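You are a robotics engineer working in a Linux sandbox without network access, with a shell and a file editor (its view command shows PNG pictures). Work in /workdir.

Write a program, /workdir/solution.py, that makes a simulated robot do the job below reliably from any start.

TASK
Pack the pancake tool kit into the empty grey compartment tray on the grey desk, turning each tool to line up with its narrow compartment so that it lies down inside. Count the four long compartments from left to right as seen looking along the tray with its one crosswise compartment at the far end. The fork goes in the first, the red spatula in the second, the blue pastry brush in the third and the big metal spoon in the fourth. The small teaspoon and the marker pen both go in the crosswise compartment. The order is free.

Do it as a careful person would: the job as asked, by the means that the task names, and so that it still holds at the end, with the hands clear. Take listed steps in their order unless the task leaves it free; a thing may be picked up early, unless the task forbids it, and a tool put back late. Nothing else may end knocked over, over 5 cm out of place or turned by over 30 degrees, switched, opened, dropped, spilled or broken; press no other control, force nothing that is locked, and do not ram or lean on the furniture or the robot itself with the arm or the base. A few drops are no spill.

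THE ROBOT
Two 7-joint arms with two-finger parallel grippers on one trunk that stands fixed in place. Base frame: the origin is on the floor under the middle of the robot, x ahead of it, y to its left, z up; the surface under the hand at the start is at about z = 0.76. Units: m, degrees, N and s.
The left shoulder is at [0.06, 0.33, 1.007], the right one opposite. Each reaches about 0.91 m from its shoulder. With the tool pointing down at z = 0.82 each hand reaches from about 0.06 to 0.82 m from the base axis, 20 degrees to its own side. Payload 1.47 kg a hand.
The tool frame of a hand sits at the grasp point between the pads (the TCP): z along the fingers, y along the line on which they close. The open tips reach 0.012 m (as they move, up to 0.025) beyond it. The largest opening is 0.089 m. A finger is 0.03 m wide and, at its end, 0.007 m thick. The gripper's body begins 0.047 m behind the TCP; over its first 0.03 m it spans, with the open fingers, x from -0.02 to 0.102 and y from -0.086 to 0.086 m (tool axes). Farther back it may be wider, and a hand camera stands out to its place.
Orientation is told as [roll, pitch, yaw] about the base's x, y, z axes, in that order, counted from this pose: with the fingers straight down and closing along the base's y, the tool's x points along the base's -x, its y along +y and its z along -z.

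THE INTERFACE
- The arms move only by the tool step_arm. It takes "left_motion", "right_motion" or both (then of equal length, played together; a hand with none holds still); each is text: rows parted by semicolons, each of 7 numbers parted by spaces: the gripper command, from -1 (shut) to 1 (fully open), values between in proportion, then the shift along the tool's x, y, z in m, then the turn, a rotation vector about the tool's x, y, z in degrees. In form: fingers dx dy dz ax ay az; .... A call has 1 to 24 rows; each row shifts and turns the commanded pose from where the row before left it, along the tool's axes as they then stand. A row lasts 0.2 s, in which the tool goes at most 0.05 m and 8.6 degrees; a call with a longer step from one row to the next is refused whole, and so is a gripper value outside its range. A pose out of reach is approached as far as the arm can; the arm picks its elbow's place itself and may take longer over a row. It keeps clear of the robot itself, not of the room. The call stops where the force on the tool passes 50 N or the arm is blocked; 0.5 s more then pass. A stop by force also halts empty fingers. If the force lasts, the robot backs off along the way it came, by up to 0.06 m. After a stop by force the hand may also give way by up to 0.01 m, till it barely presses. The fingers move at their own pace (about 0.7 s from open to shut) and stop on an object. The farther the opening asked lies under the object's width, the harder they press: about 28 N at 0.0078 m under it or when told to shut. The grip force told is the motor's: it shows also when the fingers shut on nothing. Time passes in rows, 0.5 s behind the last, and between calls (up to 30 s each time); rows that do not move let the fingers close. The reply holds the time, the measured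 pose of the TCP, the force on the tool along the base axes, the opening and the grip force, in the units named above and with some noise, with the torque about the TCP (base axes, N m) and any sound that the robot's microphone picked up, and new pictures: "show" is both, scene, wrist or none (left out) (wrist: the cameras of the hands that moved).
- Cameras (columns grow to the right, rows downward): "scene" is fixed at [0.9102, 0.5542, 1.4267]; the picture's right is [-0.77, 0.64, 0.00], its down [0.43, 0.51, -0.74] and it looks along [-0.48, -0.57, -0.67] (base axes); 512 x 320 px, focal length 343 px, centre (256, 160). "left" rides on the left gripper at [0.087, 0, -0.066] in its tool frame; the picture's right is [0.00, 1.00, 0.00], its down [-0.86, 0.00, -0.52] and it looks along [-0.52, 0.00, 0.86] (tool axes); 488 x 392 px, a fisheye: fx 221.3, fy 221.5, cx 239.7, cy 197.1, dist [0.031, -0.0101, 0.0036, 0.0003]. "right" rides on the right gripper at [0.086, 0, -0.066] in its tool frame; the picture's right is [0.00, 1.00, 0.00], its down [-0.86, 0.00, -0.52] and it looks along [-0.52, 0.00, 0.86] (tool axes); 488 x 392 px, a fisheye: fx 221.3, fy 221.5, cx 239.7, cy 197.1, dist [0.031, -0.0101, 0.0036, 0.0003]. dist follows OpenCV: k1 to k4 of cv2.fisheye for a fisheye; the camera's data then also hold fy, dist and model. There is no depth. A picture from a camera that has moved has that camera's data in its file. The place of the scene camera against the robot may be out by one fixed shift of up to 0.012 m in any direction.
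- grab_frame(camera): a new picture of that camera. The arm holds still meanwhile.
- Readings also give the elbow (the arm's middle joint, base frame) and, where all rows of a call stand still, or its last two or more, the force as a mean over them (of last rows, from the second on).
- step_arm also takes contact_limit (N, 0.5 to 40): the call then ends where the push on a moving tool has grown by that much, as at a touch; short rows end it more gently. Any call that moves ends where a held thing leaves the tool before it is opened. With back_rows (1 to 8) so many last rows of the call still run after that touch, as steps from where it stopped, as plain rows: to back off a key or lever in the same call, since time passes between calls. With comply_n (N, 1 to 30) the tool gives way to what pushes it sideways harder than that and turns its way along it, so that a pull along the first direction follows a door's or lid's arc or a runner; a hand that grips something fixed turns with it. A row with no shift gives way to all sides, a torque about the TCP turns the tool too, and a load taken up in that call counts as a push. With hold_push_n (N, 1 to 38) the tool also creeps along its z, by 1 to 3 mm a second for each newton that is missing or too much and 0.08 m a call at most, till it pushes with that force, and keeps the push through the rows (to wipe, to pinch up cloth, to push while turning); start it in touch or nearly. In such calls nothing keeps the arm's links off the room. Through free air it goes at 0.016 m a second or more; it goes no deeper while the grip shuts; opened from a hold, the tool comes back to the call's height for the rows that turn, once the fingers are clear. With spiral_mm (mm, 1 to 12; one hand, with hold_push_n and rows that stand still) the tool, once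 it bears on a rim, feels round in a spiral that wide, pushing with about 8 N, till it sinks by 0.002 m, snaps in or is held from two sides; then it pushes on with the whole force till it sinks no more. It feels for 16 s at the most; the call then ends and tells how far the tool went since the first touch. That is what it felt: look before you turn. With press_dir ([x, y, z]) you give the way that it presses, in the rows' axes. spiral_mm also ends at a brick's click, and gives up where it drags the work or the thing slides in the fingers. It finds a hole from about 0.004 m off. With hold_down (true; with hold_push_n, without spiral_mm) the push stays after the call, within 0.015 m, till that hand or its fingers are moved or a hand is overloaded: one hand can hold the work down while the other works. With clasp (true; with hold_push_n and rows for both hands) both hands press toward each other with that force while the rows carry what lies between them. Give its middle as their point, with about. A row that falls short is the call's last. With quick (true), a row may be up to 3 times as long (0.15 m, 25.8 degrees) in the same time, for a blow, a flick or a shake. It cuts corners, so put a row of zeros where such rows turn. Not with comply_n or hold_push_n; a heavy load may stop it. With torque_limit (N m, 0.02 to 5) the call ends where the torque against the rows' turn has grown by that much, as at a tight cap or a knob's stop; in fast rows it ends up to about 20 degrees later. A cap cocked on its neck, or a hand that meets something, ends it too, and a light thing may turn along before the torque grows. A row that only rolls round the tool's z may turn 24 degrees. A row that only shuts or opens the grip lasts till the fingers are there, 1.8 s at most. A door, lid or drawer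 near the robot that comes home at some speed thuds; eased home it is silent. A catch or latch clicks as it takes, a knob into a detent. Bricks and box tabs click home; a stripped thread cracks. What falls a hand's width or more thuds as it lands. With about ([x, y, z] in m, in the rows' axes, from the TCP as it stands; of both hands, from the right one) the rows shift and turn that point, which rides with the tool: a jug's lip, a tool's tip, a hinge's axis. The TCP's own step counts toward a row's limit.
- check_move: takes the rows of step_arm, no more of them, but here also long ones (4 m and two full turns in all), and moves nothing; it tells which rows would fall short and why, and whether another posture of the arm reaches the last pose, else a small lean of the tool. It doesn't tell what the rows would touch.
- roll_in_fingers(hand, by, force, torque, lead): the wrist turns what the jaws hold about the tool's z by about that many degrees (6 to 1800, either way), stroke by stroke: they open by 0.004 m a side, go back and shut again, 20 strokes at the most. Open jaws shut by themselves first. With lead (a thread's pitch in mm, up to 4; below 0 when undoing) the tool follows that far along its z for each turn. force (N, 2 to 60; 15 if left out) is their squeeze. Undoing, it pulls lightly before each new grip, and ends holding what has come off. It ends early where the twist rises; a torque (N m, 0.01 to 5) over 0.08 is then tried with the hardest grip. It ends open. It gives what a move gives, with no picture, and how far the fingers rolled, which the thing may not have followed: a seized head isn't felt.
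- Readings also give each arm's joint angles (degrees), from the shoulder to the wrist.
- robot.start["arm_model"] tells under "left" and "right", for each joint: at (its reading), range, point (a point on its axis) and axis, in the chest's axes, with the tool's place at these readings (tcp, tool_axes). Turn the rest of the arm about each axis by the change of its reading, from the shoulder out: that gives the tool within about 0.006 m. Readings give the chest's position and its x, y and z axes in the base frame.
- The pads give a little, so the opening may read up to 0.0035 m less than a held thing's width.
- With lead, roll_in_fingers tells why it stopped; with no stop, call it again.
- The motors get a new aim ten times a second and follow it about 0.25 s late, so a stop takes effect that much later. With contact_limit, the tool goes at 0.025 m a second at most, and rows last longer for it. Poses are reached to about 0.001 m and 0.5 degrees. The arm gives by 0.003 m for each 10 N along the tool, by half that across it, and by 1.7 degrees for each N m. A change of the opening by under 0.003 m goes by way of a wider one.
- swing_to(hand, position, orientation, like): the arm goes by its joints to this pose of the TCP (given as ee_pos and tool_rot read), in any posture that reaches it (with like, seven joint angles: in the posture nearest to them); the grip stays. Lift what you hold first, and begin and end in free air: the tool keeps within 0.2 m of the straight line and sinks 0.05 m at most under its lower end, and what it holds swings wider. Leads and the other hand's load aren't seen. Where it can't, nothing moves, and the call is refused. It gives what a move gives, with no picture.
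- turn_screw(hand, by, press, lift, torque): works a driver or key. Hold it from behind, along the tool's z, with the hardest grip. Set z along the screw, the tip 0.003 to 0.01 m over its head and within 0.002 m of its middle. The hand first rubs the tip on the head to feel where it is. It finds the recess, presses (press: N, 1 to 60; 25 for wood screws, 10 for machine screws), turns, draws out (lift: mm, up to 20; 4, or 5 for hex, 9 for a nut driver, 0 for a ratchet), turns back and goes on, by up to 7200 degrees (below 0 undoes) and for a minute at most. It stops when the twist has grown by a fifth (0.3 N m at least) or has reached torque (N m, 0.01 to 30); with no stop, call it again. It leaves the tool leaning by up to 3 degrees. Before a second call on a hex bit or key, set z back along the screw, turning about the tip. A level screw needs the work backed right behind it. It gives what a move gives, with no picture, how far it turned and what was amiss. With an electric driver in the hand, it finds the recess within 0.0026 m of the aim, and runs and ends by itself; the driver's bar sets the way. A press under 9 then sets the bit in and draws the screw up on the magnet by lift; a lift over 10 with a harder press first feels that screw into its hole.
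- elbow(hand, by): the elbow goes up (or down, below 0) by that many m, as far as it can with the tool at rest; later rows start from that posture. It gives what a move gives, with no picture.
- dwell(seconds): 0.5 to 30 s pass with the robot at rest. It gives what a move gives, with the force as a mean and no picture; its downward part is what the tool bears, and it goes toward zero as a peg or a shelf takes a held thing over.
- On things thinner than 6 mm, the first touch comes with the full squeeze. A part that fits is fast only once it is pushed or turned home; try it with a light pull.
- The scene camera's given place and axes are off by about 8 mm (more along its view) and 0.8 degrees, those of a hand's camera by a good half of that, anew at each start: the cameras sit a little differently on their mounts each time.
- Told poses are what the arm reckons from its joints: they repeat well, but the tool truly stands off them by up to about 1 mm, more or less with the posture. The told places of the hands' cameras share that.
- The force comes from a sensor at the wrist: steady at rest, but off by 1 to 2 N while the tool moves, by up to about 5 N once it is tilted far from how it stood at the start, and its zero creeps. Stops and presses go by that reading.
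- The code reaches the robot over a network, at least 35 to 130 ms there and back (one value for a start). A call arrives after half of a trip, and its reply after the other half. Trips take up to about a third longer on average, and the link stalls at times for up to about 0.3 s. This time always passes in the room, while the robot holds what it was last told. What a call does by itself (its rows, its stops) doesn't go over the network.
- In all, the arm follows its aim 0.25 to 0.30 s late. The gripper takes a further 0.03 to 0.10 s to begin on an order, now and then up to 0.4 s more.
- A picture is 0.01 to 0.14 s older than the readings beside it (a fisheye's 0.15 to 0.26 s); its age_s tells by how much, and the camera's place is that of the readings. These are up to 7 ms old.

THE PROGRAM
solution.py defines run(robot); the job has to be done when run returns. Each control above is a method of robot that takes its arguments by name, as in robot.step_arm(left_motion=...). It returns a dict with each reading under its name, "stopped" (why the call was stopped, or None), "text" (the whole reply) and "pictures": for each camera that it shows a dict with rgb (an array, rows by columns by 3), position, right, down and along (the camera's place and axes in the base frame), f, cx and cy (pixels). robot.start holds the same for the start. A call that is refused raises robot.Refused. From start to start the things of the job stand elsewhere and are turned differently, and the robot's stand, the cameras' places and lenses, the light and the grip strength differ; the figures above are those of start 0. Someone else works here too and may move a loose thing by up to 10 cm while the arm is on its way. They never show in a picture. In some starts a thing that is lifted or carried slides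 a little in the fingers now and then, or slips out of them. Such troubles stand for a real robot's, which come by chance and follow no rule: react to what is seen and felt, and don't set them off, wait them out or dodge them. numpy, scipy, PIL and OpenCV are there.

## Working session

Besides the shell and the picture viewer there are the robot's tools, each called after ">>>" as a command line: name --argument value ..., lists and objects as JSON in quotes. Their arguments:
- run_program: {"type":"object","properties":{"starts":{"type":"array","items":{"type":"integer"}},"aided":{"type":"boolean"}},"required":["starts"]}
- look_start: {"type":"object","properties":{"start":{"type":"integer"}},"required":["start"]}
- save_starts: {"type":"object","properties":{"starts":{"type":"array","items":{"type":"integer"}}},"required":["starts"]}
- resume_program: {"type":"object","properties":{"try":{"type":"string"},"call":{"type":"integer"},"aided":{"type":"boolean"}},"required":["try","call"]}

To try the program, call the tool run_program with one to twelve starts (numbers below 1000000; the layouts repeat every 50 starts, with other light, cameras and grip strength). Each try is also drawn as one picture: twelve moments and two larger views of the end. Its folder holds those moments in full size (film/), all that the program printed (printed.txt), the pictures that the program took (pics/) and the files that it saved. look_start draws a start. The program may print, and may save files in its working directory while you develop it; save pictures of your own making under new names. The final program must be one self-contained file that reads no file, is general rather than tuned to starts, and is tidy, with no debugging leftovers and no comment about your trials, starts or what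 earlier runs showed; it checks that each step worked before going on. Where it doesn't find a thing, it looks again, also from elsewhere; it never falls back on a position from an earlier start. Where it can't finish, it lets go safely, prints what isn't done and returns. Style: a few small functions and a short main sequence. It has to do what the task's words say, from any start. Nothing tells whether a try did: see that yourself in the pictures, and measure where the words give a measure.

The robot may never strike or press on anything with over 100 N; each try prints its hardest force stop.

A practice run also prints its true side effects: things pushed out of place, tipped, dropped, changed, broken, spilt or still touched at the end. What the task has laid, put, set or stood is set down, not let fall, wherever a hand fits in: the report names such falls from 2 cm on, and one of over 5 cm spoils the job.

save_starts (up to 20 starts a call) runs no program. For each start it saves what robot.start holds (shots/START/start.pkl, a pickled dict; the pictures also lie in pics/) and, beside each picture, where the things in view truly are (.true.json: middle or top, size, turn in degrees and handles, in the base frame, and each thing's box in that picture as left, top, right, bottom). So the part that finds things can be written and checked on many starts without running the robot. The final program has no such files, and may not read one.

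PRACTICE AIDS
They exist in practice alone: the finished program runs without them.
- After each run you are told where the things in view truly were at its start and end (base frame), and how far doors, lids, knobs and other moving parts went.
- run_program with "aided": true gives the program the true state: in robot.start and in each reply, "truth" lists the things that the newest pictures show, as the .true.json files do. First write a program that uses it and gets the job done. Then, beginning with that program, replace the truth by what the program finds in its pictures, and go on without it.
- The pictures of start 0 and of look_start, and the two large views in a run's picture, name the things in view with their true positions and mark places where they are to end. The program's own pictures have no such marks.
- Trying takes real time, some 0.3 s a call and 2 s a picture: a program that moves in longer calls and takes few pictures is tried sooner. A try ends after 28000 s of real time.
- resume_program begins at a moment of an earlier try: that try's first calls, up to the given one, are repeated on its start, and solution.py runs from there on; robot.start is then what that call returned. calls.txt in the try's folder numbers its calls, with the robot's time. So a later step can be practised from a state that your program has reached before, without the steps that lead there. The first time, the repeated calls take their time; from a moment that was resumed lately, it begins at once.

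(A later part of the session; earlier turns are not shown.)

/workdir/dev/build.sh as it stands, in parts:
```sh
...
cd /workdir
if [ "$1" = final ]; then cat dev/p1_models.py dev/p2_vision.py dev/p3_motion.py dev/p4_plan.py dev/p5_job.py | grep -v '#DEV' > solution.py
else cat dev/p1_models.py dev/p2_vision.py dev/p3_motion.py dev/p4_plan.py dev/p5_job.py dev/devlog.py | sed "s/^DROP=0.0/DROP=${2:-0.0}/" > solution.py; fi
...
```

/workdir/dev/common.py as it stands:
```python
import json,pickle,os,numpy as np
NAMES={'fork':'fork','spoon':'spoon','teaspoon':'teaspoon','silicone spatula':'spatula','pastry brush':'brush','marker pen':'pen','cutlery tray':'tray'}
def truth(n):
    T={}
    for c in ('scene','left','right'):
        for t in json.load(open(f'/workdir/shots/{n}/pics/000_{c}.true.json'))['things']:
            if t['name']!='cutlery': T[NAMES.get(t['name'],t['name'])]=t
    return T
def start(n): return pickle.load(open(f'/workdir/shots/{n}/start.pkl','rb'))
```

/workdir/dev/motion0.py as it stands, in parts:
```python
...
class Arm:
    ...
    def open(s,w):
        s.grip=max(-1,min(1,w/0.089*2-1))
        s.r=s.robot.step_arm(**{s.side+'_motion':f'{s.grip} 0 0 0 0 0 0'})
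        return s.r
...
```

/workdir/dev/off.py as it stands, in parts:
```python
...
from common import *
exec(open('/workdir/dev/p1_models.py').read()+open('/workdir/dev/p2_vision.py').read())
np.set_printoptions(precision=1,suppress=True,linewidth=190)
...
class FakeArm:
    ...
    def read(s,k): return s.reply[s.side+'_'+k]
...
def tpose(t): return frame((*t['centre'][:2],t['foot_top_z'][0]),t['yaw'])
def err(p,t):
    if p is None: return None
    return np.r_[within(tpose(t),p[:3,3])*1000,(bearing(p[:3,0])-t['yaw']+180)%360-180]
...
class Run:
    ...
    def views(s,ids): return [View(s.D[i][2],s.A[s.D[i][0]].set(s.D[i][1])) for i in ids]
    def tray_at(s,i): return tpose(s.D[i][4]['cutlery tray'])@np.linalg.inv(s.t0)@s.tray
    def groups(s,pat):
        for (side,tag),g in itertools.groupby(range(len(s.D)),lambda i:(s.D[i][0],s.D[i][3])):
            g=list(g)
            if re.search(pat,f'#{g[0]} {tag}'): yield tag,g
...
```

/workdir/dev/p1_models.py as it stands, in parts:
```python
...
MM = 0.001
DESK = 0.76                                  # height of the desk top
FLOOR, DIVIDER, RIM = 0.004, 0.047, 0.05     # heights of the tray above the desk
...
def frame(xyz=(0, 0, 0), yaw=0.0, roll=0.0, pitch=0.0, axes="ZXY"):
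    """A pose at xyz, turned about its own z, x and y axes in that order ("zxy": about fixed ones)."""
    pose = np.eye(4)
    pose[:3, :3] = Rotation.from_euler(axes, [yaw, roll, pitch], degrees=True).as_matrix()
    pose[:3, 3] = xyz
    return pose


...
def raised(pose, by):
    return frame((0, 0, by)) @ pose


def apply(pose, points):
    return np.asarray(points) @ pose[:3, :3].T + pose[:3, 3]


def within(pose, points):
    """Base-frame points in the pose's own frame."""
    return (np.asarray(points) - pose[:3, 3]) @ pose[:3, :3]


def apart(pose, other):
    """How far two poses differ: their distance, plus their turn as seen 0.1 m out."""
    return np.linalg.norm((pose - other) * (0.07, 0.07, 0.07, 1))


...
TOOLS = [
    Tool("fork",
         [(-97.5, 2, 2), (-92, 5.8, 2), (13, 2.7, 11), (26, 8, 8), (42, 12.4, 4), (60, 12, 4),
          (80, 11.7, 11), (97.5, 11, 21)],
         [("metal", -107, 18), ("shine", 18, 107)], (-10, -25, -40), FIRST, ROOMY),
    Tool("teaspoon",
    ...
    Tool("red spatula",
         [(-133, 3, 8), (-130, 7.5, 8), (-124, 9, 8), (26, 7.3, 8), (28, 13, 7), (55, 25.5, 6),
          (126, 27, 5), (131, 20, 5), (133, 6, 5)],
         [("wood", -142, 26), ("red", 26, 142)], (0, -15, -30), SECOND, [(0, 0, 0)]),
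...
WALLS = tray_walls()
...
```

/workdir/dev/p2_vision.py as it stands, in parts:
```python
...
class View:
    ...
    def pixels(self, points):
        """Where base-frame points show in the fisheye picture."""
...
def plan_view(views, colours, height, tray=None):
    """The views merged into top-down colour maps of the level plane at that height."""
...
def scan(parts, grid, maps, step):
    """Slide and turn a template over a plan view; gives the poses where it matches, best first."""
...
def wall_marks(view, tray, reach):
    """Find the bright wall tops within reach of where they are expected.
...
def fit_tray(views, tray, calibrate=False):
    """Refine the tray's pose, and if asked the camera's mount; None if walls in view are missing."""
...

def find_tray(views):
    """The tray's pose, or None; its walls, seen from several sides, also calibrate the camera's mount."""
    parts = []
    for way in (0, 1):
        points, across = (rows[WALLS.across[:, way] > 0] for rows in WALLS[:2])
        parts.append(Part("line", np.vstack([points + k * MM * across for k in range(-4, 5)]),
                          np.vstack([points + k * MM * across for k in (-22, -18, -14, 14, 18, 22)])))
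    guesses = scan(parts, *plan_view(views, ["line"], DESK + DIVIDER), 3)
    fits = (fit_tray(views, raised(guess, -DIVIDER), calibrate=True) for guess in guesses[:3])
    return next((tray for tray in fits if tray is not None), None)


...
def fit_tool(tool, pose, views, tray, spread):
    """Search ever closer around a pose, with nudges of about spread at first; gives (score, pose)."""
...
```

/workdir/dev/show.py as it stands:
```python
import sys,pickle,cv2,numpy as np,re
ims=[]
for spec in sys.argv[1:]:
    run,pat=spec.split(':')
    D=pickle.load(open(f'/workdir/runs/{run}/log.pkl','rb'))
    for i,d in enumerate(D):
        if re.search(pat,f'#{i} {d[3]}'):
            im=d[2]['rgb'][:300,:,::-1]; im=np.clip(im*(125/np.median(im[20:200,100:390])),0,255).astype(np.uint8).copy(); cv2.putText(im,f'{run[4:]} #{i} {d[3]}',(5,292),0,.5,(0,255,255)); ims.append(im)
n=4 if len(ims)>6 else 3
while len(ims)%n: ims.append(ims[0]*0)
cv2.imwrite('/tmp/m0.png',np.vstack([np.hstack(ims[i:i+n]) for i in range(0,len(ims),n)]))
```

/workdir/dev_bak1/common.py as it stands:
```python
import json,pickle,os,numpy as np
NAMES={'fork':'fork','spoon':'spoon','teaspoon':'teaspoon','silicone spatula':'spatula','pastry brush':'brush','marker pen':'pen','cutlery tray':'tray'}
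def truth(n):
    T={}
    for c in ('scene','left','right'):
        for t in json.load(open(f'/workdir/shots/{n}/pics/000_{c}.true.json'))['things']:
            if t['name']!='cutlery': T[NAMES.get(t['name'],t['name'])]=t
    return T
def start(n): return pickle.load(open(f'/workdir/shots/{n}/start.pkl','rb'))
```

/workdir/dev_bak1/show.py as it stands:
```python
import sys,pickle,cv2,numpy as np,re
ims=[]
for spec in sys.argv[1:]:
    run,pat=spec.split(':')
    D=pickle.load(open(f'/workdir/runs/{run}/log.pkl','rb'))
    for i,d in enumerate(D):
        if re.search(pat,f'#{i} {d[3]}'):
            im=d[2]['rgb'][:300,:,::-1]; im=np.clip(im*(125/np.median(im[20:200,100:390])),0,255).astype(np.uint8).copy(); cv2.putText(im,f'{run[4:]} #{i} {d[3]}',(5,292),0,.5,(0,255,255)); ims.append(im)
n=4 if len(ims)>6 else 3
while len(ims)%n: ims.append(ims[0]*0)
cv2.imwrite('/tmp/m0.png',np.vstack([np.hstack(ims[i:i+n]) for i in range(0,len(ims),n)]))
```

```bash
cd /workdir/runs; for s in 2 35 38 20 5 44 31; do echo "== $s"; grep -n "MOVED\|TEXT\|SETBACK\|BAD\|None \[\|SLIDE\|sweep" 010_start$s/dev.txt | cut -c1-250; grep -c survey 010_start$s/dev.txt; done
```

```text
== 2
2
== 35
36: 367.7 survey left tray err -1 -0 0 yaw -0.4 | fork err 1 1 0 yaw 0.1 | spoon err -2 1 2 yaw 1.5 slope 5 tilt 0 z [0.764, 0.778] | spoon err 9 19 0 yaw -10.5 BAD | atula err 2 -1 0 yaw 0.1 | brush err -1 0 0 yaw -0.2 | r pen err 2 2 0 yaw -0.1
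39: 403.1 plan marker pen left cost 393 x 0.0 depth -1.5 open 27 pick -100 -5 -27 place -138 -21 -18 SLIDE -60 60
47: 480.4 inspect #44 fork r err 6 -202 0 yaw -178.2 BAD [('fork', 0.28), ('spoon', 0.27), ('spoon', 0.26)] 
49: 514.7 survey right tray err -0 0 0 yaw -0.3 | fork err 4 -10 15 yaw 6.6 slope -8 tilt 0 z [0.764, 0.786] BAD | spoon err -5 2 0 yaw -3.9 | spoon err 0 0 7 yaw 0.4 slope -2 tilt 0 z [0.764, 0.782] | atula err 3 1 0 yaw 0.3 | brush err 1 -1 3 yaw -
50: 514.7 inspect #50 fork r None [('spoon', 0.27), ('fork', 0.25), ('fork', 0.25)] 
51: 558.6 sweep fork err 166 -73 0 yaw 85.2 BAD | spoon err -5 2 0 yaw -3.9 | spoon err 3 -2 0 yaw 7.0 | atula err -1 0 0 yaw -0.3 | brush err -3 -0 0 yaw -0.0 | r pen err 3 1 3 yaw -0.3 slope 0 tilt 18 z [0.761, 0.784]
5
== 38
2:  23.6 survey left tray err 0 0 0 yaw 0.0 | fork err 321 381 0 yaw -177.8 BAD | spoon None | spoon None | atula err 1 -1 0 yaw -0.1 | brush err -2 -0 0 yaw -0.1 | r pen err 3 1 0 yaw 0.2
37: 357.9 plan marker pen left cost 393 x -0.03 depth -4.5 open 33 pick 74 -27 -8 place 115 -16 -24 SLIDE 0 62
3
== 20
3:  68.2 survey right tray err 1 -0 0 yaw -180.0 BAD | fork err -2 -1 0 yaw -1.7 | spoon err 6 0 0 yaw -0.5 | spoon err 3 -1 0 yaw 0.9 | atula err 0 -0 0 yaw -0.6 | brush err -1 -1 0 yaw -0.6 | r pen err 4 0 0 yaw -0.1
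28: 315.5    MOVED grasp spoon spoon [0.837, -0.096, 0.769] -68.0 -> [0.837, -0.096, 0.769] -72.0
37: 373.9  SETBACK carry Setback('it slipped out of the fingers')
53: 517.0 inspect #49 teaspoon l None [('fork', 0.34), ('fork', 0.33), ('fork', 0.31)] 
54: 540.0 sweep fork err -10 -3 0 yaw 3.3 | spoon err 3 -1 7 yaw 2.8 slope -11 tilt 0 z [0.764, 0.778] | spoon err -10 3 5 yaw 2.3 slope 0 tilt 14 z [0.759, 0.787] | atula err 1 -2 0 yaw -0.0 | brush err 1 -2 0 yaw -0.3 | r pen err -2 2 -0 yaw -1.0 s
3
== 5
25: 282.5    MOVED grasp silicone spatula silicone spatula [0.5, 0.25, 0.766] 0.0 -> [0.6, 0.236, 0.766] 1.0
27: 282.5  SETBACK grasp Setback('the fingers met something on the way down')
43: 427.1    MOVED hover marker pen teaspoon [0.632, 0.094, 0.771] -4.0 -> [0.632, 0.098, 0.771] -7.0
45: 427.1  SETBACK carry Setback('stopped in row 17 (left hand): the held thing left the tool; the commanded pose is now the measured one')
50: 496.9 inspect #45 teaspoon r None [('spoon', 0.33), ('spoon', 0.3), ('spoon', 0.3)] 
51: 526.1 sweep fork err 3 2 0 yaw -0.5 | spoon err -17 -1 3 yaw 4.9 slope 0 tilt 13 z [0.761, 0.782] BAD | spoon err 6 1 0 yaw 4.9 | atula err 2 -2 0 yaw -0.1 | brush err 1 -1 0 yaw 0.4 | r pen err -0 0 4 yaw 0.3 slope 0 tilt 54 z [0.76, 0.788]
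2
== 44
6: 104.0    MOVED grasp fork fork [0.594, -0.282, 0.771] -135.0 -> [0.673, -0.259, 0.771] -131.0
7: 107.3    MOVED grasp fork fork [0.673, -0.259, 0.771] -131.0 -> [0.677, -0.257, 0.771] -130.0
8: 109.4  SETBACK grasp Setback('the fingers did not close on its handle')
14: 150.8  SETBACK carry Setback('it slipped out of the fingers')
2
== 31
12: 146.3    MOVED grasp teaspoon teaspoon [0.44, -0.355, 0.767] -178.0 -> [0.421, -0.304, 0.767] 178.0
14: 148.5  SETBACK grasp Setback('the fingers did not close on its handle')
24: 234.7    MOVED grasp spoon spoon [0.848, -0.27, 0.769] -64.0 -> [0.848, -0.27, 0.769] -67.0
2
```

```bash
cd /workdir/runs; sed -n 1,16p 010_start20/dev.txt | cut -c1-200; echo; sed -n 30,60p 010_start35/dev.txt | grep -v swing | cut -c1-170; cd ..; python dev/show.py '010_start20:^#[4-7] ' '010_start35:^#(44|45|46|47) ' '010_start20:^#(49|50) ' '010_start5:^#(45|46) '
```

```text
   2.8    swing right 81 -29 -49 124 -22 76 -139 -> 43 -19 -19 125 -6 72 -153 1.6
  24.2 survey left tray err -2 -0 0 yaw -0.3 | fork None | spoon None | spoon err 0 1 0 yaw 2.2 | atula err 0 -0 0 yaw -0.6 | brush err -1 -1 0 yaw -0.6 | r pen err 4 0 0 yaw -0.1
  68.2 survey right tray err 1 -0 0 yaw -180.0 BAD | fork err -2 -1 0 yaw -1.7 | spoon err 6 0 0 yaw -0.5 | spoon err 3 -1 0 yaw 0.9 | atula err 0 -0 0 yaw -0.6 | brush err -1 -1 0 yaw -0.6 | r pen er
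 101.4 inspect #8 fork r err -1 0 0 yaw -0.4 [('fork', 0.4), ('fork', 0.4), ('spoon', 0.31)] 
 101.4 plan fork right cost 16 x -0.04 depth 5.5 open 25 pick 180 0 0 place -90 0 0 
 117.2   grasped w 0.0104
 126.9    STOP hover fork stopped in row 15 (right hand): the force on the tool changed by as much as was asked; the
 126.9   laid short -0 1 8 walls [82.  0.] [91.  0.]
 137.4    swing left 43 -44 -49 132 -32 82 28 -> -3 -27 -16 134 -8 72 5 1.7
 143.7 inspect #11 fork l err 1 1 0 yaw -0.0 [('fork', 0.45), ('fork', 0.42), ('fork', 0.41)] PACKED
 177.5 survey left tray err -2 -0 0 yaw -0.3 | fork err -2 1 0 yaw 0.2 | spoon err 4 -2 0 yaw -1.4 | spoon err 7 -1 0 yaw -0.2 | atula err 0 -1 0 yaw -0.6 | brush err -0 -1 0 yaw -0.4 | r pen err 3 -0
 177.5 inspect #17 fork l err 1 1 0 yaw 0.0 [('fork', 0.41), ('fork', 0.41), ('fork', 0.37)] 
 177.5 plan fork right cost 17 x -0.01 depth 6.5 open 24 pick -88 -6 -0 place -90 -6 0 
 213.7    swing right 36 -40 -45 133 -27 79 24 -> -3 -27 -16 135 -7 72 5 1.6
 221.5    STOP grasp fork stopped in row 14 (right hand): the force on the tool changed by as much as was asked; the
 222.6   grasped w 0.0084

 284.3   laid short 0 -0 0 walls [68.  0.] [71.  0.]
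 291.7 inspect #26 red spatula l err -0 -1 0 yaw -0.1 [('atula', 0.71), ('atula', 0.69), ('atula', 0.67)] PACKED
 312.9 inspect #28 pastry brush l err -2 0 0 yaw 0.5 [('brush', 0.73), ('brush', 0.73), ('r pen', 0.26)] 
 312.9 plan pastry brush left cost 13 x -0.012 depth 6.0 open 33 pick -170 0 0 place 175 0 0 
 332.8   grasped w 0.0189
 343.2   laid short 5 -1 -0 walls [101.  15.] [105.  39.]
 367.7 survey left tray err -1 -0 0 yaw -0.4 | fork err 1 1 0 yaw 0.1 | spoon err -2 1 2 yaw 1.5 slope 5 tilt 0 z [0.764, 0.778] | spoon err 9 19 0 yaw -10.5 BAD | atula 
 367.7 inspect #35 pastry brush l err -2 0 0 yaw -0.2 [('atula', 0.7), ('atula', 0.67), ('atula', 0.66)] PACKED
 403.1 inspect #37 marker pen l err 1 1 0 yaw -0.1 [('r pen', 0.62), ('r pen', 0.62), ('r pen', 0.19)] 
 403.1 plan marker pen left cost 393 x 0.0 depth -1.5 open 27 pick -100 -5 -27 place -138 -21 -18 SLIDE -60 60
 415.8   grasped w 0.0148
 428.8 inspect #39 marker pen l err 1 2 0 yaw -0.1 [('r pen', 0.6), ('r pen', 0.6)] 
 428.8 plan marker pen left cost 43 x -0.015 depth 4.4 open 33 pick -141 -0 -8 place 80 -7 -7 
 441.5   grasped w 0.0168
 452.6    STOP hover marker pen stopped in row 16 (left hand): the force on the tool changed by as much as was asked; the 
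 452.6   laid short -0 1 -0 walls [65. 32.] [67. 33.]
 466.8 inspect #42 marker pen r err 5 2 3 yaw -0.4 slope 0 tilt 18 z [0.761, 0.784] [('brush', 0.59), ('brush', 0.59), ('brush', 0.59)] PACKED
 480.4 inspect #44 fork r err 6 -202 0 yaw -178.2 BAD [('fork', 0.28), ('spoon', 0.27), ('spoon', 0.26)] 
 514.7 survey right tray err -0 0 0 yaw -0.3 | fork err 4 -10 15 yaw 6.6 slope -8 tilt 0 z [0.764, 0.786] BAD | spoon err -5 2 0 yaw -3.9 | spoon err 0 0 7 yaw 0.4 slope 
 514.7 inspect #50 fork r None [('spoon', 0.27), ('fork', 0.25), ('fork', 0.25)] 
 558.6 sweep fork err 166 -73 0 yaw 85.2 BAD | spoon err -5 2 0 yaw -3.9 | spoon err 3 -2 0 yaw 7.0 | atula err -1 0 0 yaw -0.3 | brush err -3 -0 0 yaw -0.0 | r pen err 3
 593.0 inspect #57 fork r err 1 0 0 yaw -0.1 [('fork', 0.37), ('fork', 0.37), ('fork', 0.35)] PACKED
 613.6 inspect #59 fork r err 1 1 0 yaw -0.3 [('fork', 0.39), ('fork', 0.39), ('fork', 0.39)] PACKED
 633.0 inspect #61 teaspoon r err -1 3 0 yaw 0.7 [('fork', 0.37), ('fork', 0.37), ('fork', 0.37)] PACKED
 652.7 inspect #63 big spoon r err 2 -0 0 yaw 0.3 [('fork', 0.3), ('fork', 0.3), ('fork', 0.29)] PACKED
 669.0 inspect #65 red spatula r err 1 -1 0 yaw -0.2 [('atula', 0.69), ('atula', 0.69), ('atula', 0.68)] PACKED
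 702.5 survey right tray err -0 0 0 yaw -0.2 | fork err -0 2 0 yaw 1.0 | spoon err -6 2 0 yaw 1.7 | spoon err -0 -2 4 yaw 1.9 slope 1 tilt 0 z [0.764, 0.782] | atula err 
 702.5 inspect #71 pastry brush r err -3 0 0 yaw -0.2 [('atula', 0.65), ('atula', 0.64), ('atula', 0.63)] PACKED
 745.4 inspect #73 marker pen r err 4 1 3 yaw -0.2 slope 0 tilt 18 z [0.761, 0.784] [('brush', 0.6), ('brush', 0.59), ('brush', 0.59)] PACKED
```

View /tmp/m0.png

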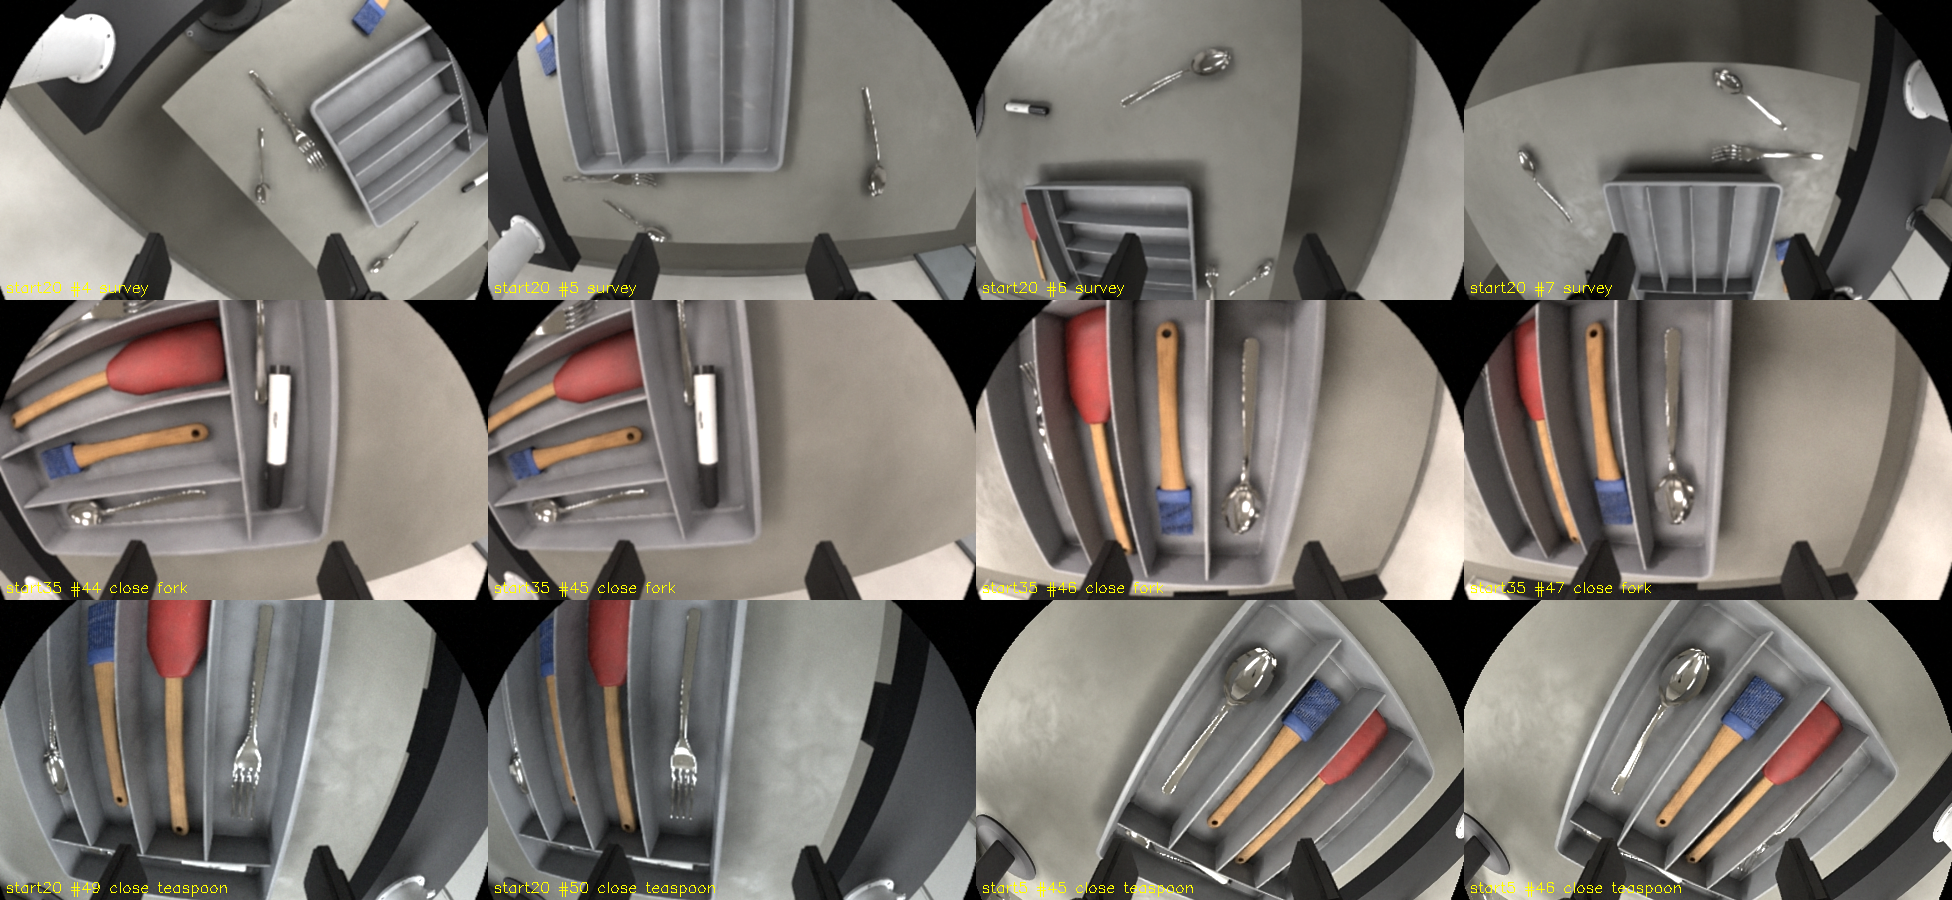

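```bash
cd /workdir/dev; python - <<'E'
def sub(f,a,b,n=1):
    s=open(f).read(); assert s.count(a)>=1,(f,a); open(f,'w').write(s.replace(a,b))
sub('p2_vision.py','''    guesses = scan(parts, *plan_view(views, ["line"], DESK + DIVIDER), 3)
    fits = (fit_tray(views, raised(guess, -DIVIDER), calibrate=True) for guess in guesses[:3])
    return next((tray for tray in fits if tray is not None), None)
''','''    for guess in scan(parts, *plan_view(views, ["line"], DESK + DIVIDER), 3)[:3]:
        tray = fit_tray(views, raised(guess, -DIVIDER), calibrate=True)
        if tray is not None:
            tray = max(tray, tray @ frame(yaw=180), key=partial(crosswise_wall, views))
            return fit_tray(views, tray, calibrate=True)
    return None
''')
sub('p2_vision.py','''def find_tray(views):''','''def crosswise_wall(views, tray):
    """How much speaks for the wall of the crosswise compartment being where this pose has it."""
    marks = [wall_marks(view, tray, 2 * MM) for view in views]
    return sum((2 * found - visible)[WALLS.points[:, 1] == 0.105].sum() for visible, found, _, _ in marks)


def find_tray(views):''')
sub('off.py','lambda i:(s.D[i][0],s.D[i][3])):','lambda i:((s.D[i][0],s.D[i][6] if len(s.D[i])>6 else 0),s.D[i][3])):')
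E
cat > t9.py <<'E'
from off import *
for name in sys.argv[1:]:
    R=Run(name); o=''
    for tag,g in R.groups('survey|close|hover'):
        V=R.views(g); T=R.D[g[-1]][4]['cutlery tray']
        if tag=='survey':
            tr=find_tray(V[-4:]); o+=f"\n S{g[0]} {err(tr,T)} cw {crosswise_wall(V,tr)}/{crosswise_wall(V,tr@frame(yaw=180))} {fit_tray.last[0]}/{fit_tray.last[1]} m {V[0].arm.mount*1000}"
        elif tag.startswith('close'):
            t0=R.D[g[0]][5]; tr=fit_tray(V,t0)
            if tr is None or apart(tr,t0)>.0025: o+=f"\n   C{g[0]} {tag} {'None' if tr is None else round(apart(tr,t0)*1000,1)} {err(tr,T)} was {err(t0,T)} {fit_tray.last[0]}/{fit_tray.last[1]}"
    print(name,o)
E
export OMP_NUM_THREADS=1; python t9.py 010_start{20,35,9,38} > /tmp/a.txt & python t9.py 010_start{2,5,44,31} 008_start6 > /tmp/b.txt; wait; cat /tmp/a.txt /tmp/b.txt
```

```text
010_start20 
 S0 [-1.8 -0.2  0.  -0.3] cw 168/-146 [703. 365.]/[713. 384.] m [ 9.8 -1.7  2.6 -4.4 -1.   3. ]
 S4 [ 0.6 -0.3  0.  -0. ] cw 42/-146 [613. 250.]/[621. 272.] m [-2.7  2.  -9.5 -5.9 -0.3 -5.8]
   C11 close fork 2.8 [ -2.1   0.5   0.  179.7] was [   0.5   -0.3    0.  -180. ] [272.   0.]/[291.   0.]
   C13 close fork None None was [   0.5   -0.3    0.  -180. ] [272.  22.]/[296. 109.]
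 S15 [-2.1 -0.2  0.  -0.3] cw 163/-140 [668. 343.]/[691. 382.] m [10.2 -2.   2.3 -5.1 -2.1  2.1]
   C20 close fork 2.7 [ 0.5  0.6  0.  -0. ] was [-2.1 -0.2  0.  -0.3] [287.  16.]/[287.  26.]
   C30 close spoon 2.6 [ 0.5 -0.3  0.  -0.1] was [-2.1 -0.2  0.  -0.3] [275.   0.]/[276.   0.]
010_start35 
 S0 [-0.9 -0.3  0.  -0.5] cw 122/-154 [620. 288.]/[637. 292.] m [ 1.  -0.6 -3.  12.  -0.2  1.8]
 S4 [-0.5  0.6  0.  -0.3] cw 140/-154 [701. 329.]/[715. 340.] m [ 1.9  0.4  3.7 -3.6  2.7 -5.5]
   C21 close spoon 2.5 [-0.5 -1.9  0.  -0.4] was [-0.5  0.6  0.  -0.3] [272.   0.]/[276.   0.]
   C31 close pastry brush None None was [-0.5  0.6  0.  -0.3] [310.  28.]/[321. 139.]
 S33 [-0.6 -0.3  0.  -0.4] cw 128/-130 [649. 355.]/[671. 365.] m [ 0.4 -0.9 -3.4 10.7  1.1  0.8]
   C46 close fork 10.5 [ -0.2 -10.7   0.   -0.4] was [-0.6 -0.3  0.  -0.4] [271.  12.]/[277.  45.]
 S48 [-0.3  0.3  0.  -0.3] cw 126/-143 [716. 363.]/[741. 383.] m [ 2.4  0.7  3.5 -2.6  1.9 -5.9]
   C67 close pastry brush None None was [-0.3  0.3  0.  -0.3] [301.  30.]/[308. 115.]
 S69 [-0.3  0.1  0.  -0.2] cw 115/-149 [691. 331.]/[713. 350.] m [ 1.8  0.3  3.5 -4.1  3.  -6.1]
010_start9 
 S0 [-0.6  1.2  0.  -0. ] cw 155/-47 [479. 345.]/[491. 353.] m [-1.9  3.7 -2.   4.9 -1.8 -6.2]
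 S4 [ 0.2  0.9  0.  -0. ] cw 139/-167 [704. 329.]/[711. 345.] m [-1.1  1.4 -1.2 -6.5 -0.1 -0.4]
   C35 close silicone spatula 15.7 [35.2  0.5  0.  -0.1] was [34.5  7.8  0.   8. ] [ 0. 46.]/[ 0. 48.]
 S37 [-0.8  0.6  0.  -0.3] cw 158/-57 [554. 340.]/[562. 348.] m [-1.2  3.9 -2.2  5.3 -3.6 -6. ]
   C63 close silicone spatula None None was [-1.   1.5  0.  -0.3] [338.  32.]/[348. 139.]
 S65 [-0.   1.3  0.  -0.2] cw 128/-136 [756. 339.]/[764. 359.] m [-1.3  1.6 -1.4 -5.8  0.6 -1.5]
010_start38 
 S0 [0.3 0.  0.  0.1] cw 156/-30 [456. 345.]/[467. 353.] m [-0.4  0.9 10.6 -5.1  2.1  6.4]
 S4 [ 0.2  0.   0.  -0.1] cw 144/-169 [768. 356.]/[777. 392.] m [ 0.2 -1.4 -8.5 -4.2 -3.1  3.1]
   C48 close pastry brush None None was [ 0.2  0.   0.  -0.1] [325.  14.]/[329. 138.]
 S50 [ 0.1 -0.1  0.   0. ] cw 116/-134 [725. 328.]/[736. 359.] m [ 0.1 -1.5 -8.7 -4.8 -2.3  2.4]
010_start2 
 S0 [ 0.5  0.7  0.  -0. ] cw 149/-43 [470. 332.]/[478. 338.] m [ 0.2  3.2 -2.8 -8.8  6.4 -7.5]
 S4 [ 0.9  1.3  0.  -0.1] cw 136/-165 [745. 304.]/[753. 340.] m [ 2.6  0.3  8.2 -2.8 -3.  -1.3]
010_start5 
 S0 [-1.8  0.5  0.  -0.2] cw 145/-46 [472. 334.]/[480. 341.] m [ 3.2  3.4  0.5  4.4 -0.2  1.6]
 S4 [-1.4  0.1  0.   0. ] cw 138/-171 [724. 380.]/[740. 393.] m [ 1.5  0.8 -6.1 -4.4  1.5 -0.7]
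010_start44 
 S0 [ 1.6  0.7  0.  -0.1] cw 182/-97 [605. 340.]/[614. 347.] m [ 0.3  1.1 -0.3 -6.3  1.9  6.5]
 S4 [ 0.1 -0.   0.  -0.1] cw 71/-189 [730. 285.]/[739. 317.] m [-1.7  0.8 -6.6 -7.3  4.5 -3.6]
010_start31 
 S0 [ 0.8  1.1  0.  -0. ] cw 156/-44 [463. 336.]/[475. 346.] m [-3.2  3.1  2.7 -9.1 -6.9  4.8]
 S4 [-0.   0.1  0.  -0.1] cw 149/-172 [741. 325.]/[749. 353.] m [ -2.    1.5   2.5  -0.1 -13.4   2.8]
008_start6 
 S0 [1.1 1.4 0.  0.2] cw 164/-139 [656. 309.]/[670. 363.] m [-3.   5.3 -4.6  3.8  1.  -2.1]
 S4 [1.3 2.1 0.  0.1] cw 22/-148 [591. 206.]/[610. 231.] m [ 6.8 -4.3 -2.   9.6 -5.3  1.8]
   C11 close fork 2.8 [ 0.9  4.9  0.  -0. ] was [1.3 2.2 0.  0.1] [267.  22.]/[288.  27.]
```

```bash
cd /workdir/dev; cat > t10.py <<'E'
from off import *
tool=TOOLS[3]; ims=[]
for name in sys.argv[1:]:
    R=Run(name)
    for tag,g in list(R.groups('close silicone'))[:1]:
        V=R.views(g); T=R.D[g[-1]][4]['silicone spatula']; tp=tpose(T); tray=R.tray_at(g[-1])
        cam=within(tp,V[0].position)*1000
        o=[err(fit_tool(tool,tp,v,tray,(4,2.5,0,2.5,0,0))[1],T) for v in (V,V[:1],V[1:])]
        S=[gg for t,gg in R.groups('survey') if R.D[gg[0]][0]=='left'][0]
        print(name,cam,*o,'survey',err(fit_tool(tool,tpose(R.D[S[-1]][4]['silicone spatula']),R.views(S),tray,(4,2.5,0,2.5,0,0))[1],R.D[S[-1]][4]['silicone spatula']))
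        im=cv2.resize(V[0].picture['rgb'][:300,:,::-1],None,fx=3,fy=3,interpolation=cv2.INTER_CUBIC)
        for p in V[0].pixels(apply(tp,np.vstack([*tool.handle,*tool.head]))): cv2.circle(im,tuple(int(v) for v in np.round((p+.5)*3-.5)),1,(0,255,0),-1)
        c=int(V[0].pixels(tp[:3,3])[0]*3); ims.append(im[:,c-130:c+130])
cv2.imwrite('/tmp/m0.png',np.hstack(ims))
E
OMP_NUM_THREADS=1 python t10.py 010_start{2,9,20,35,38,44} 008_start6
```

```text
010_start2 [-92.3 -27.3 200.4] [3.6 0.  0.  0. ] [3.8 0.1 0.  0. ] [ 3.4 -0.   0.  -0. ] survey [-0.  -0.   0.   0.4]
010_start9 [-98.2 -32.3 204. ] [ 4.6 -0.9  0.  -0.1] [ 4.9 -1.   0.   0. ] [ 4.6 -0.8  0.  -0.1] survey [ 0.9 -0.7  0.   0.4]
010_start20 [ 96.6  23.  204.1] [-0.7 -1.3  0.  -0.7] [-1.1 -1.6  0.  -0.8] [-0.6 -1.   0.  -0.9] survey [ 0.3 -0.4  0.  -0.7]
010_start35 [ 91.2  26.1 199.1] [ 0.  -0.   0.  -0.2] [ 0.2 -0.7  0.  -0.7] [ 0.   0.1  0.  -0.3] survey [ 1.4  0.3  0.  -0.2]
010_start38 [ 89.2  22.3 197.8] [ 0.  -0.1  0.  -0.1] [0.4 0.1 0.  0.3] [-0.2 -0.   0.  -0.2] survey [ 0.8 -0.8  0.  -0.1]
010_start44 [ 97.7  24.1 197.5] [ 1.5  0.4  0.  -0.3] [ 1.6  0.8  0.  -0. ] [ 1.5  0.4  0.  -0.4] survey [ 2.7  0.4  0.  -0.1]
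008_start6 [ 92.4  27.8 195.7] [0.4 1.2 0.  0. ] [0.7 1.5 0.  0.3] [ 0.1  1.2  0.  -0. ] survey [0.8 0.7 0.  0.2]
```

View /tmp/m0.png

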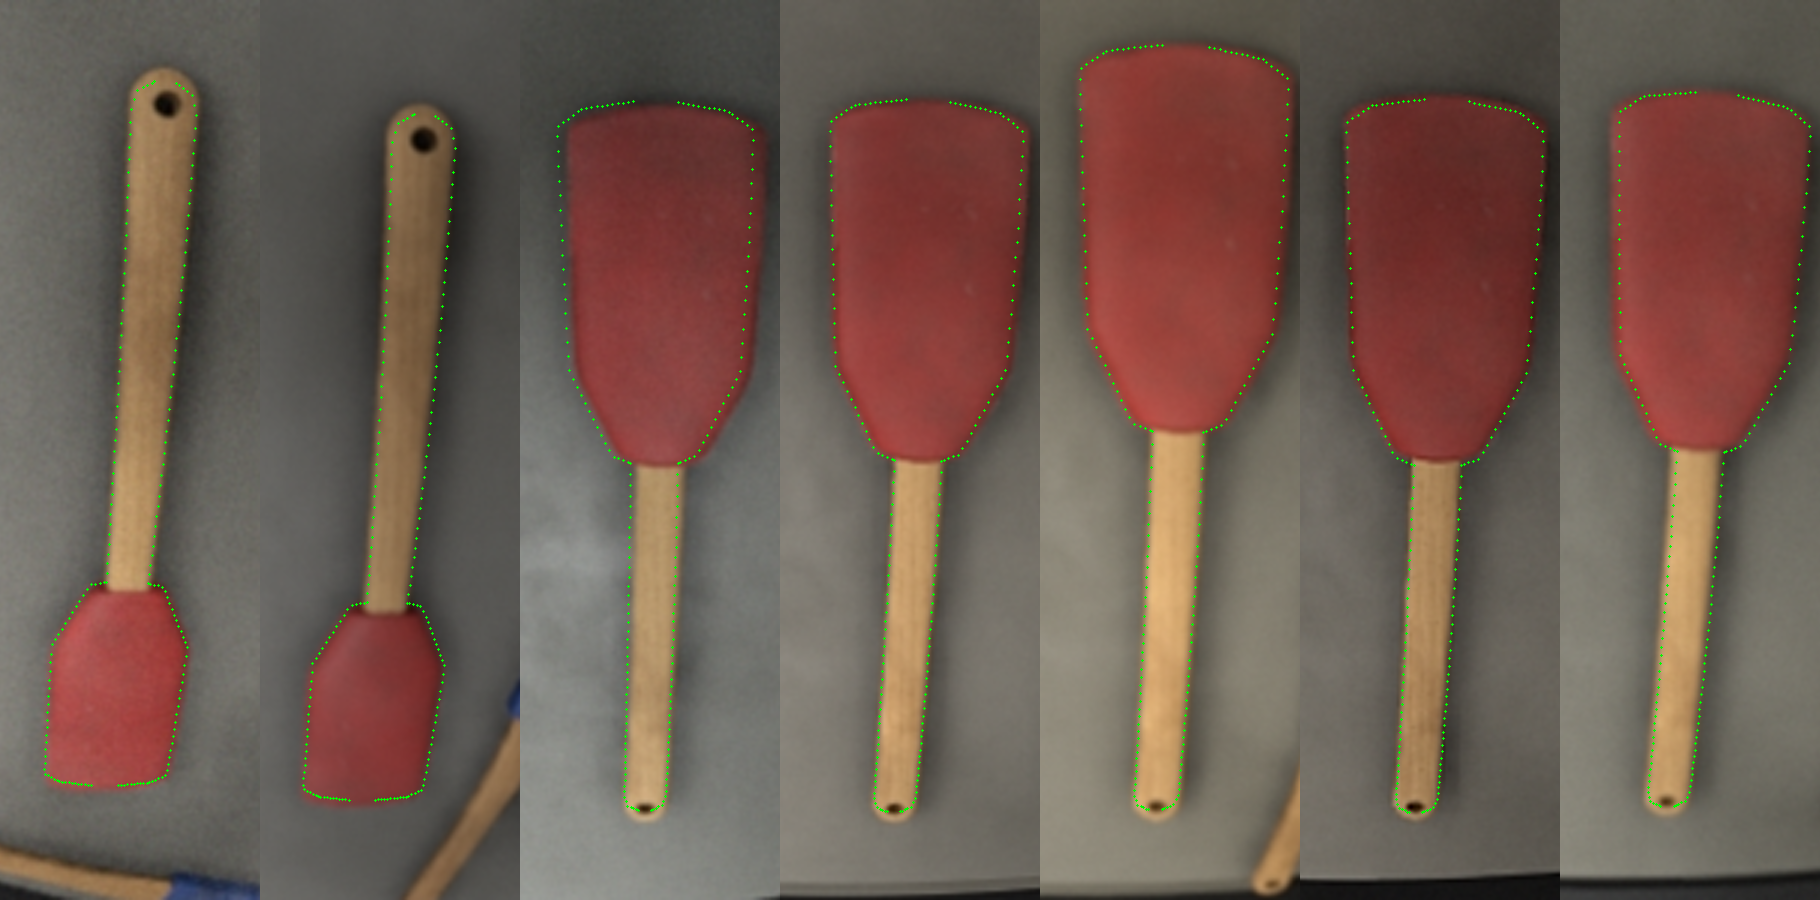

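```bash
cd /workdir/dev; python - <<'E'
def sub(f,a,b,n=1):
    s=open(f).read(); assert s.count(a)>=1,(f,a); open(f,'w').write(s.replace(a,b))
sub('p1_models.py','''(26, 7.3, 8), (28, 13, 7), (55, 25.5, 6),
          (126, 27, 5), (131, 20, 5), (133, 6, 5)]''','''(26, 7.3, 10), (28, 13, 10), (55, 25.5, 9),
          (126, 27, 8), (131, 20, 8), (133, 6, 8)]''')
E
OMP_NUM_THREADS=1 python t10.py 010_start{2,9,20,35,38,44,5,31} 008_start{6,0,1} 006_start{0,3,7,25}; python -c "
from common import *
print(truth(0)['spatula'],truth(0)['tray'])"; grep -h -A0 "laid short" ../runs/010_start{2,9}/dev.txt
```

```text
010_start2 [-92.3 -27.3 200.4] [-1.6  0.3  0.   0.2] [-1.8  0.1  0.   0.1] [-1.8  0.5  0.   0.3] survey [-0.1 -0.1  0.   0.3]
010_start9 [-98.2 -32.3 204. ] [-0.8 -0.7  0.   0.1] [-0.8 -1.2  0.  -0. ] [-0.8 -0.3  0.   0.2] survey [ 0.9 -0.7  0.   0.3]
010_start20 [ 96.6  23.  204.1] [-0.9 -1.5  0.  -0.9] [-1.  -1.5  0.  -0.8] [-0.6 -1.4  0.  -1. ] survey [ 0.3 -0.8  0.  -0.8]
010_start35 [ 91.2  26.1 199.1] [-0.2 -0.1  0.  -0.3] [-0.1 -0.1  0.  -0.2] [-0.3 -0.1  0.  -0.5] survey [ 0.9 -0.   0.  -0.4]
010_start38 [ 89.2  22.3 197.8] [-0.2 -0.2  0.  -0.2] [-0.2 -0.1  0.  -0.1] [-0.5 -0.4  0.  -0.3] survey [ 0.7 -1.   0.  -0.3]
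010_start44 [ 97.7  24.1 197.5] [ 1.4  0.3  0.  -0.3] [ 1.3  0.7  0.  -0.2] [ 1.4  0.1  0.  -0.4] survey [ 2.1 -0.1  0.  -0.4]
010_start5 [ 88.3  21.8 202.3] [-1.3 -0.6  0.  -0.6] [-1.3 -0.1  0.  -0.3] [-1.3 -0.8  0.  -0.6] survey [-0.2 -0.1  0.  -0.4]
010_start31 [ 90.3  25.6 196. ] [ 0.3  0.7  0.  -0.4] [ 0.2  1.   0.  -0.1] [ 0.5  0.4  0.  -0.4] survey [ 1.4  0.4  0.  -0.3]
008_start6 [ 92.4  27.8 195.7] [0.1 1.3 0.  0. ] [0.2 1.5 0.  0.1] [-0.1  1.   0.  -0.1] survey [ 0.3 -0.   0.  -0.2]
008_start0 [ 95.2  30.6 203.1] [-0.7  0.   0.  -0.2] [-0.8  0.   0.  -0.1] [-0.8  0.1  0.  -0.4] survey [-1.1 -0.4  0.  -0.4]
008_start1 [ 90.8  26.4 203.1] [ 0.7 -0.5  0.  -0.3] [ 0.6 -0.4  0.  -0.1] [ 0.6 -0.6  0.  -0.4] survey [ 1.1 -0.7  0.  -0.3]
006_start0 [ 81.8  35.2 210.6] [-0.7 -0.2  0.  -0.3] [-0.6  0.3  0.  -0. ] [-1.2 -0.4  0.  -0.4] survey [-1.6 -0.6  0.  -0.4]
006_start3 [ 81.9  33.8 210.7] [-1.  -0.5  0.  -0.2] [-1.1 -0.3  0.  -0.1] [-0.9 -0.6  0.  -0.4] survey [-0.6 -1.2  0.  -0.3]
006_start7 [ 82.4  34.4 210.6] [-0.4 -0.1  0.  -0.5] [-0.5  0.1  0.  -0.2] [-0.4 -0.2  0.  -0.6] survey [ 0.5  0.2  0.  -0.4]
006_start25 [ 83.3  34.7 210.1] [-0.2 -0.2  0.  -0.9] [-0.2 -0.   0.  -0.6] [-0.2 -0.3  0.  -1.1] survey [ 0.2  0.2  0.  -0.8]
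{'name': 'silicone spatula', 'centre': [0.5, 0.3, 0.766], 'size': [0.266, 0.054, 0.013], 'yaw': 0.0, 'tilt': 0, 'foot_top_z': [0.76, 0.773], 'handles': [[0.451, 0.3, 0.767]], 'box': [441, 87, 499, 202]} {'name': 'cutlery tray', 'centre': [0.58, 0.0, 0.785], 'size': [0.29, 0.36, 0.05], 'yaw': 0.0, 'tilt': 0, 'foot_top_z': [0.76, 0.81], 'box': [261, 73, 480, 266]}
 132.6   laid short 0 0 1 walls [78.  0.] [79.  0.]
--
 189.7   laid short 0 -0 -0 walls [57. 42.] [60. 42.]
--
 243.1   laid short -0 -1 0 walls [62.  0.] [62.  0.]
--
 295.2   laid short 1 -1 -0 walls [102.   0.] [102.   0.]
--
 339.1   laid short 0 -1 1 walls [100.   0.] [102.   0.]
--
 394.7   laid short 0 -2 -0 walls [76.  0.] [77.  0.]
--
 140.1   laid short -0 -0 0 walls [84.  0.] [85.  0.]
--
 192.8   laid short 0 0 -0 walls [64. 46.] [64. 46.]
--
 468.9   laid short 1 -0 -0 walls [100.   0.] [101.   0.]
--
 521.0   laid short -1 -0 -0 walls [111.   0.] [112.   0.]
--
 583.9   laid short 0 1 0 walls [53. 26.] [55. 27.]
--
 664.0   laid short 1 1 0 walls [114.  38.] [114.  38.]
```

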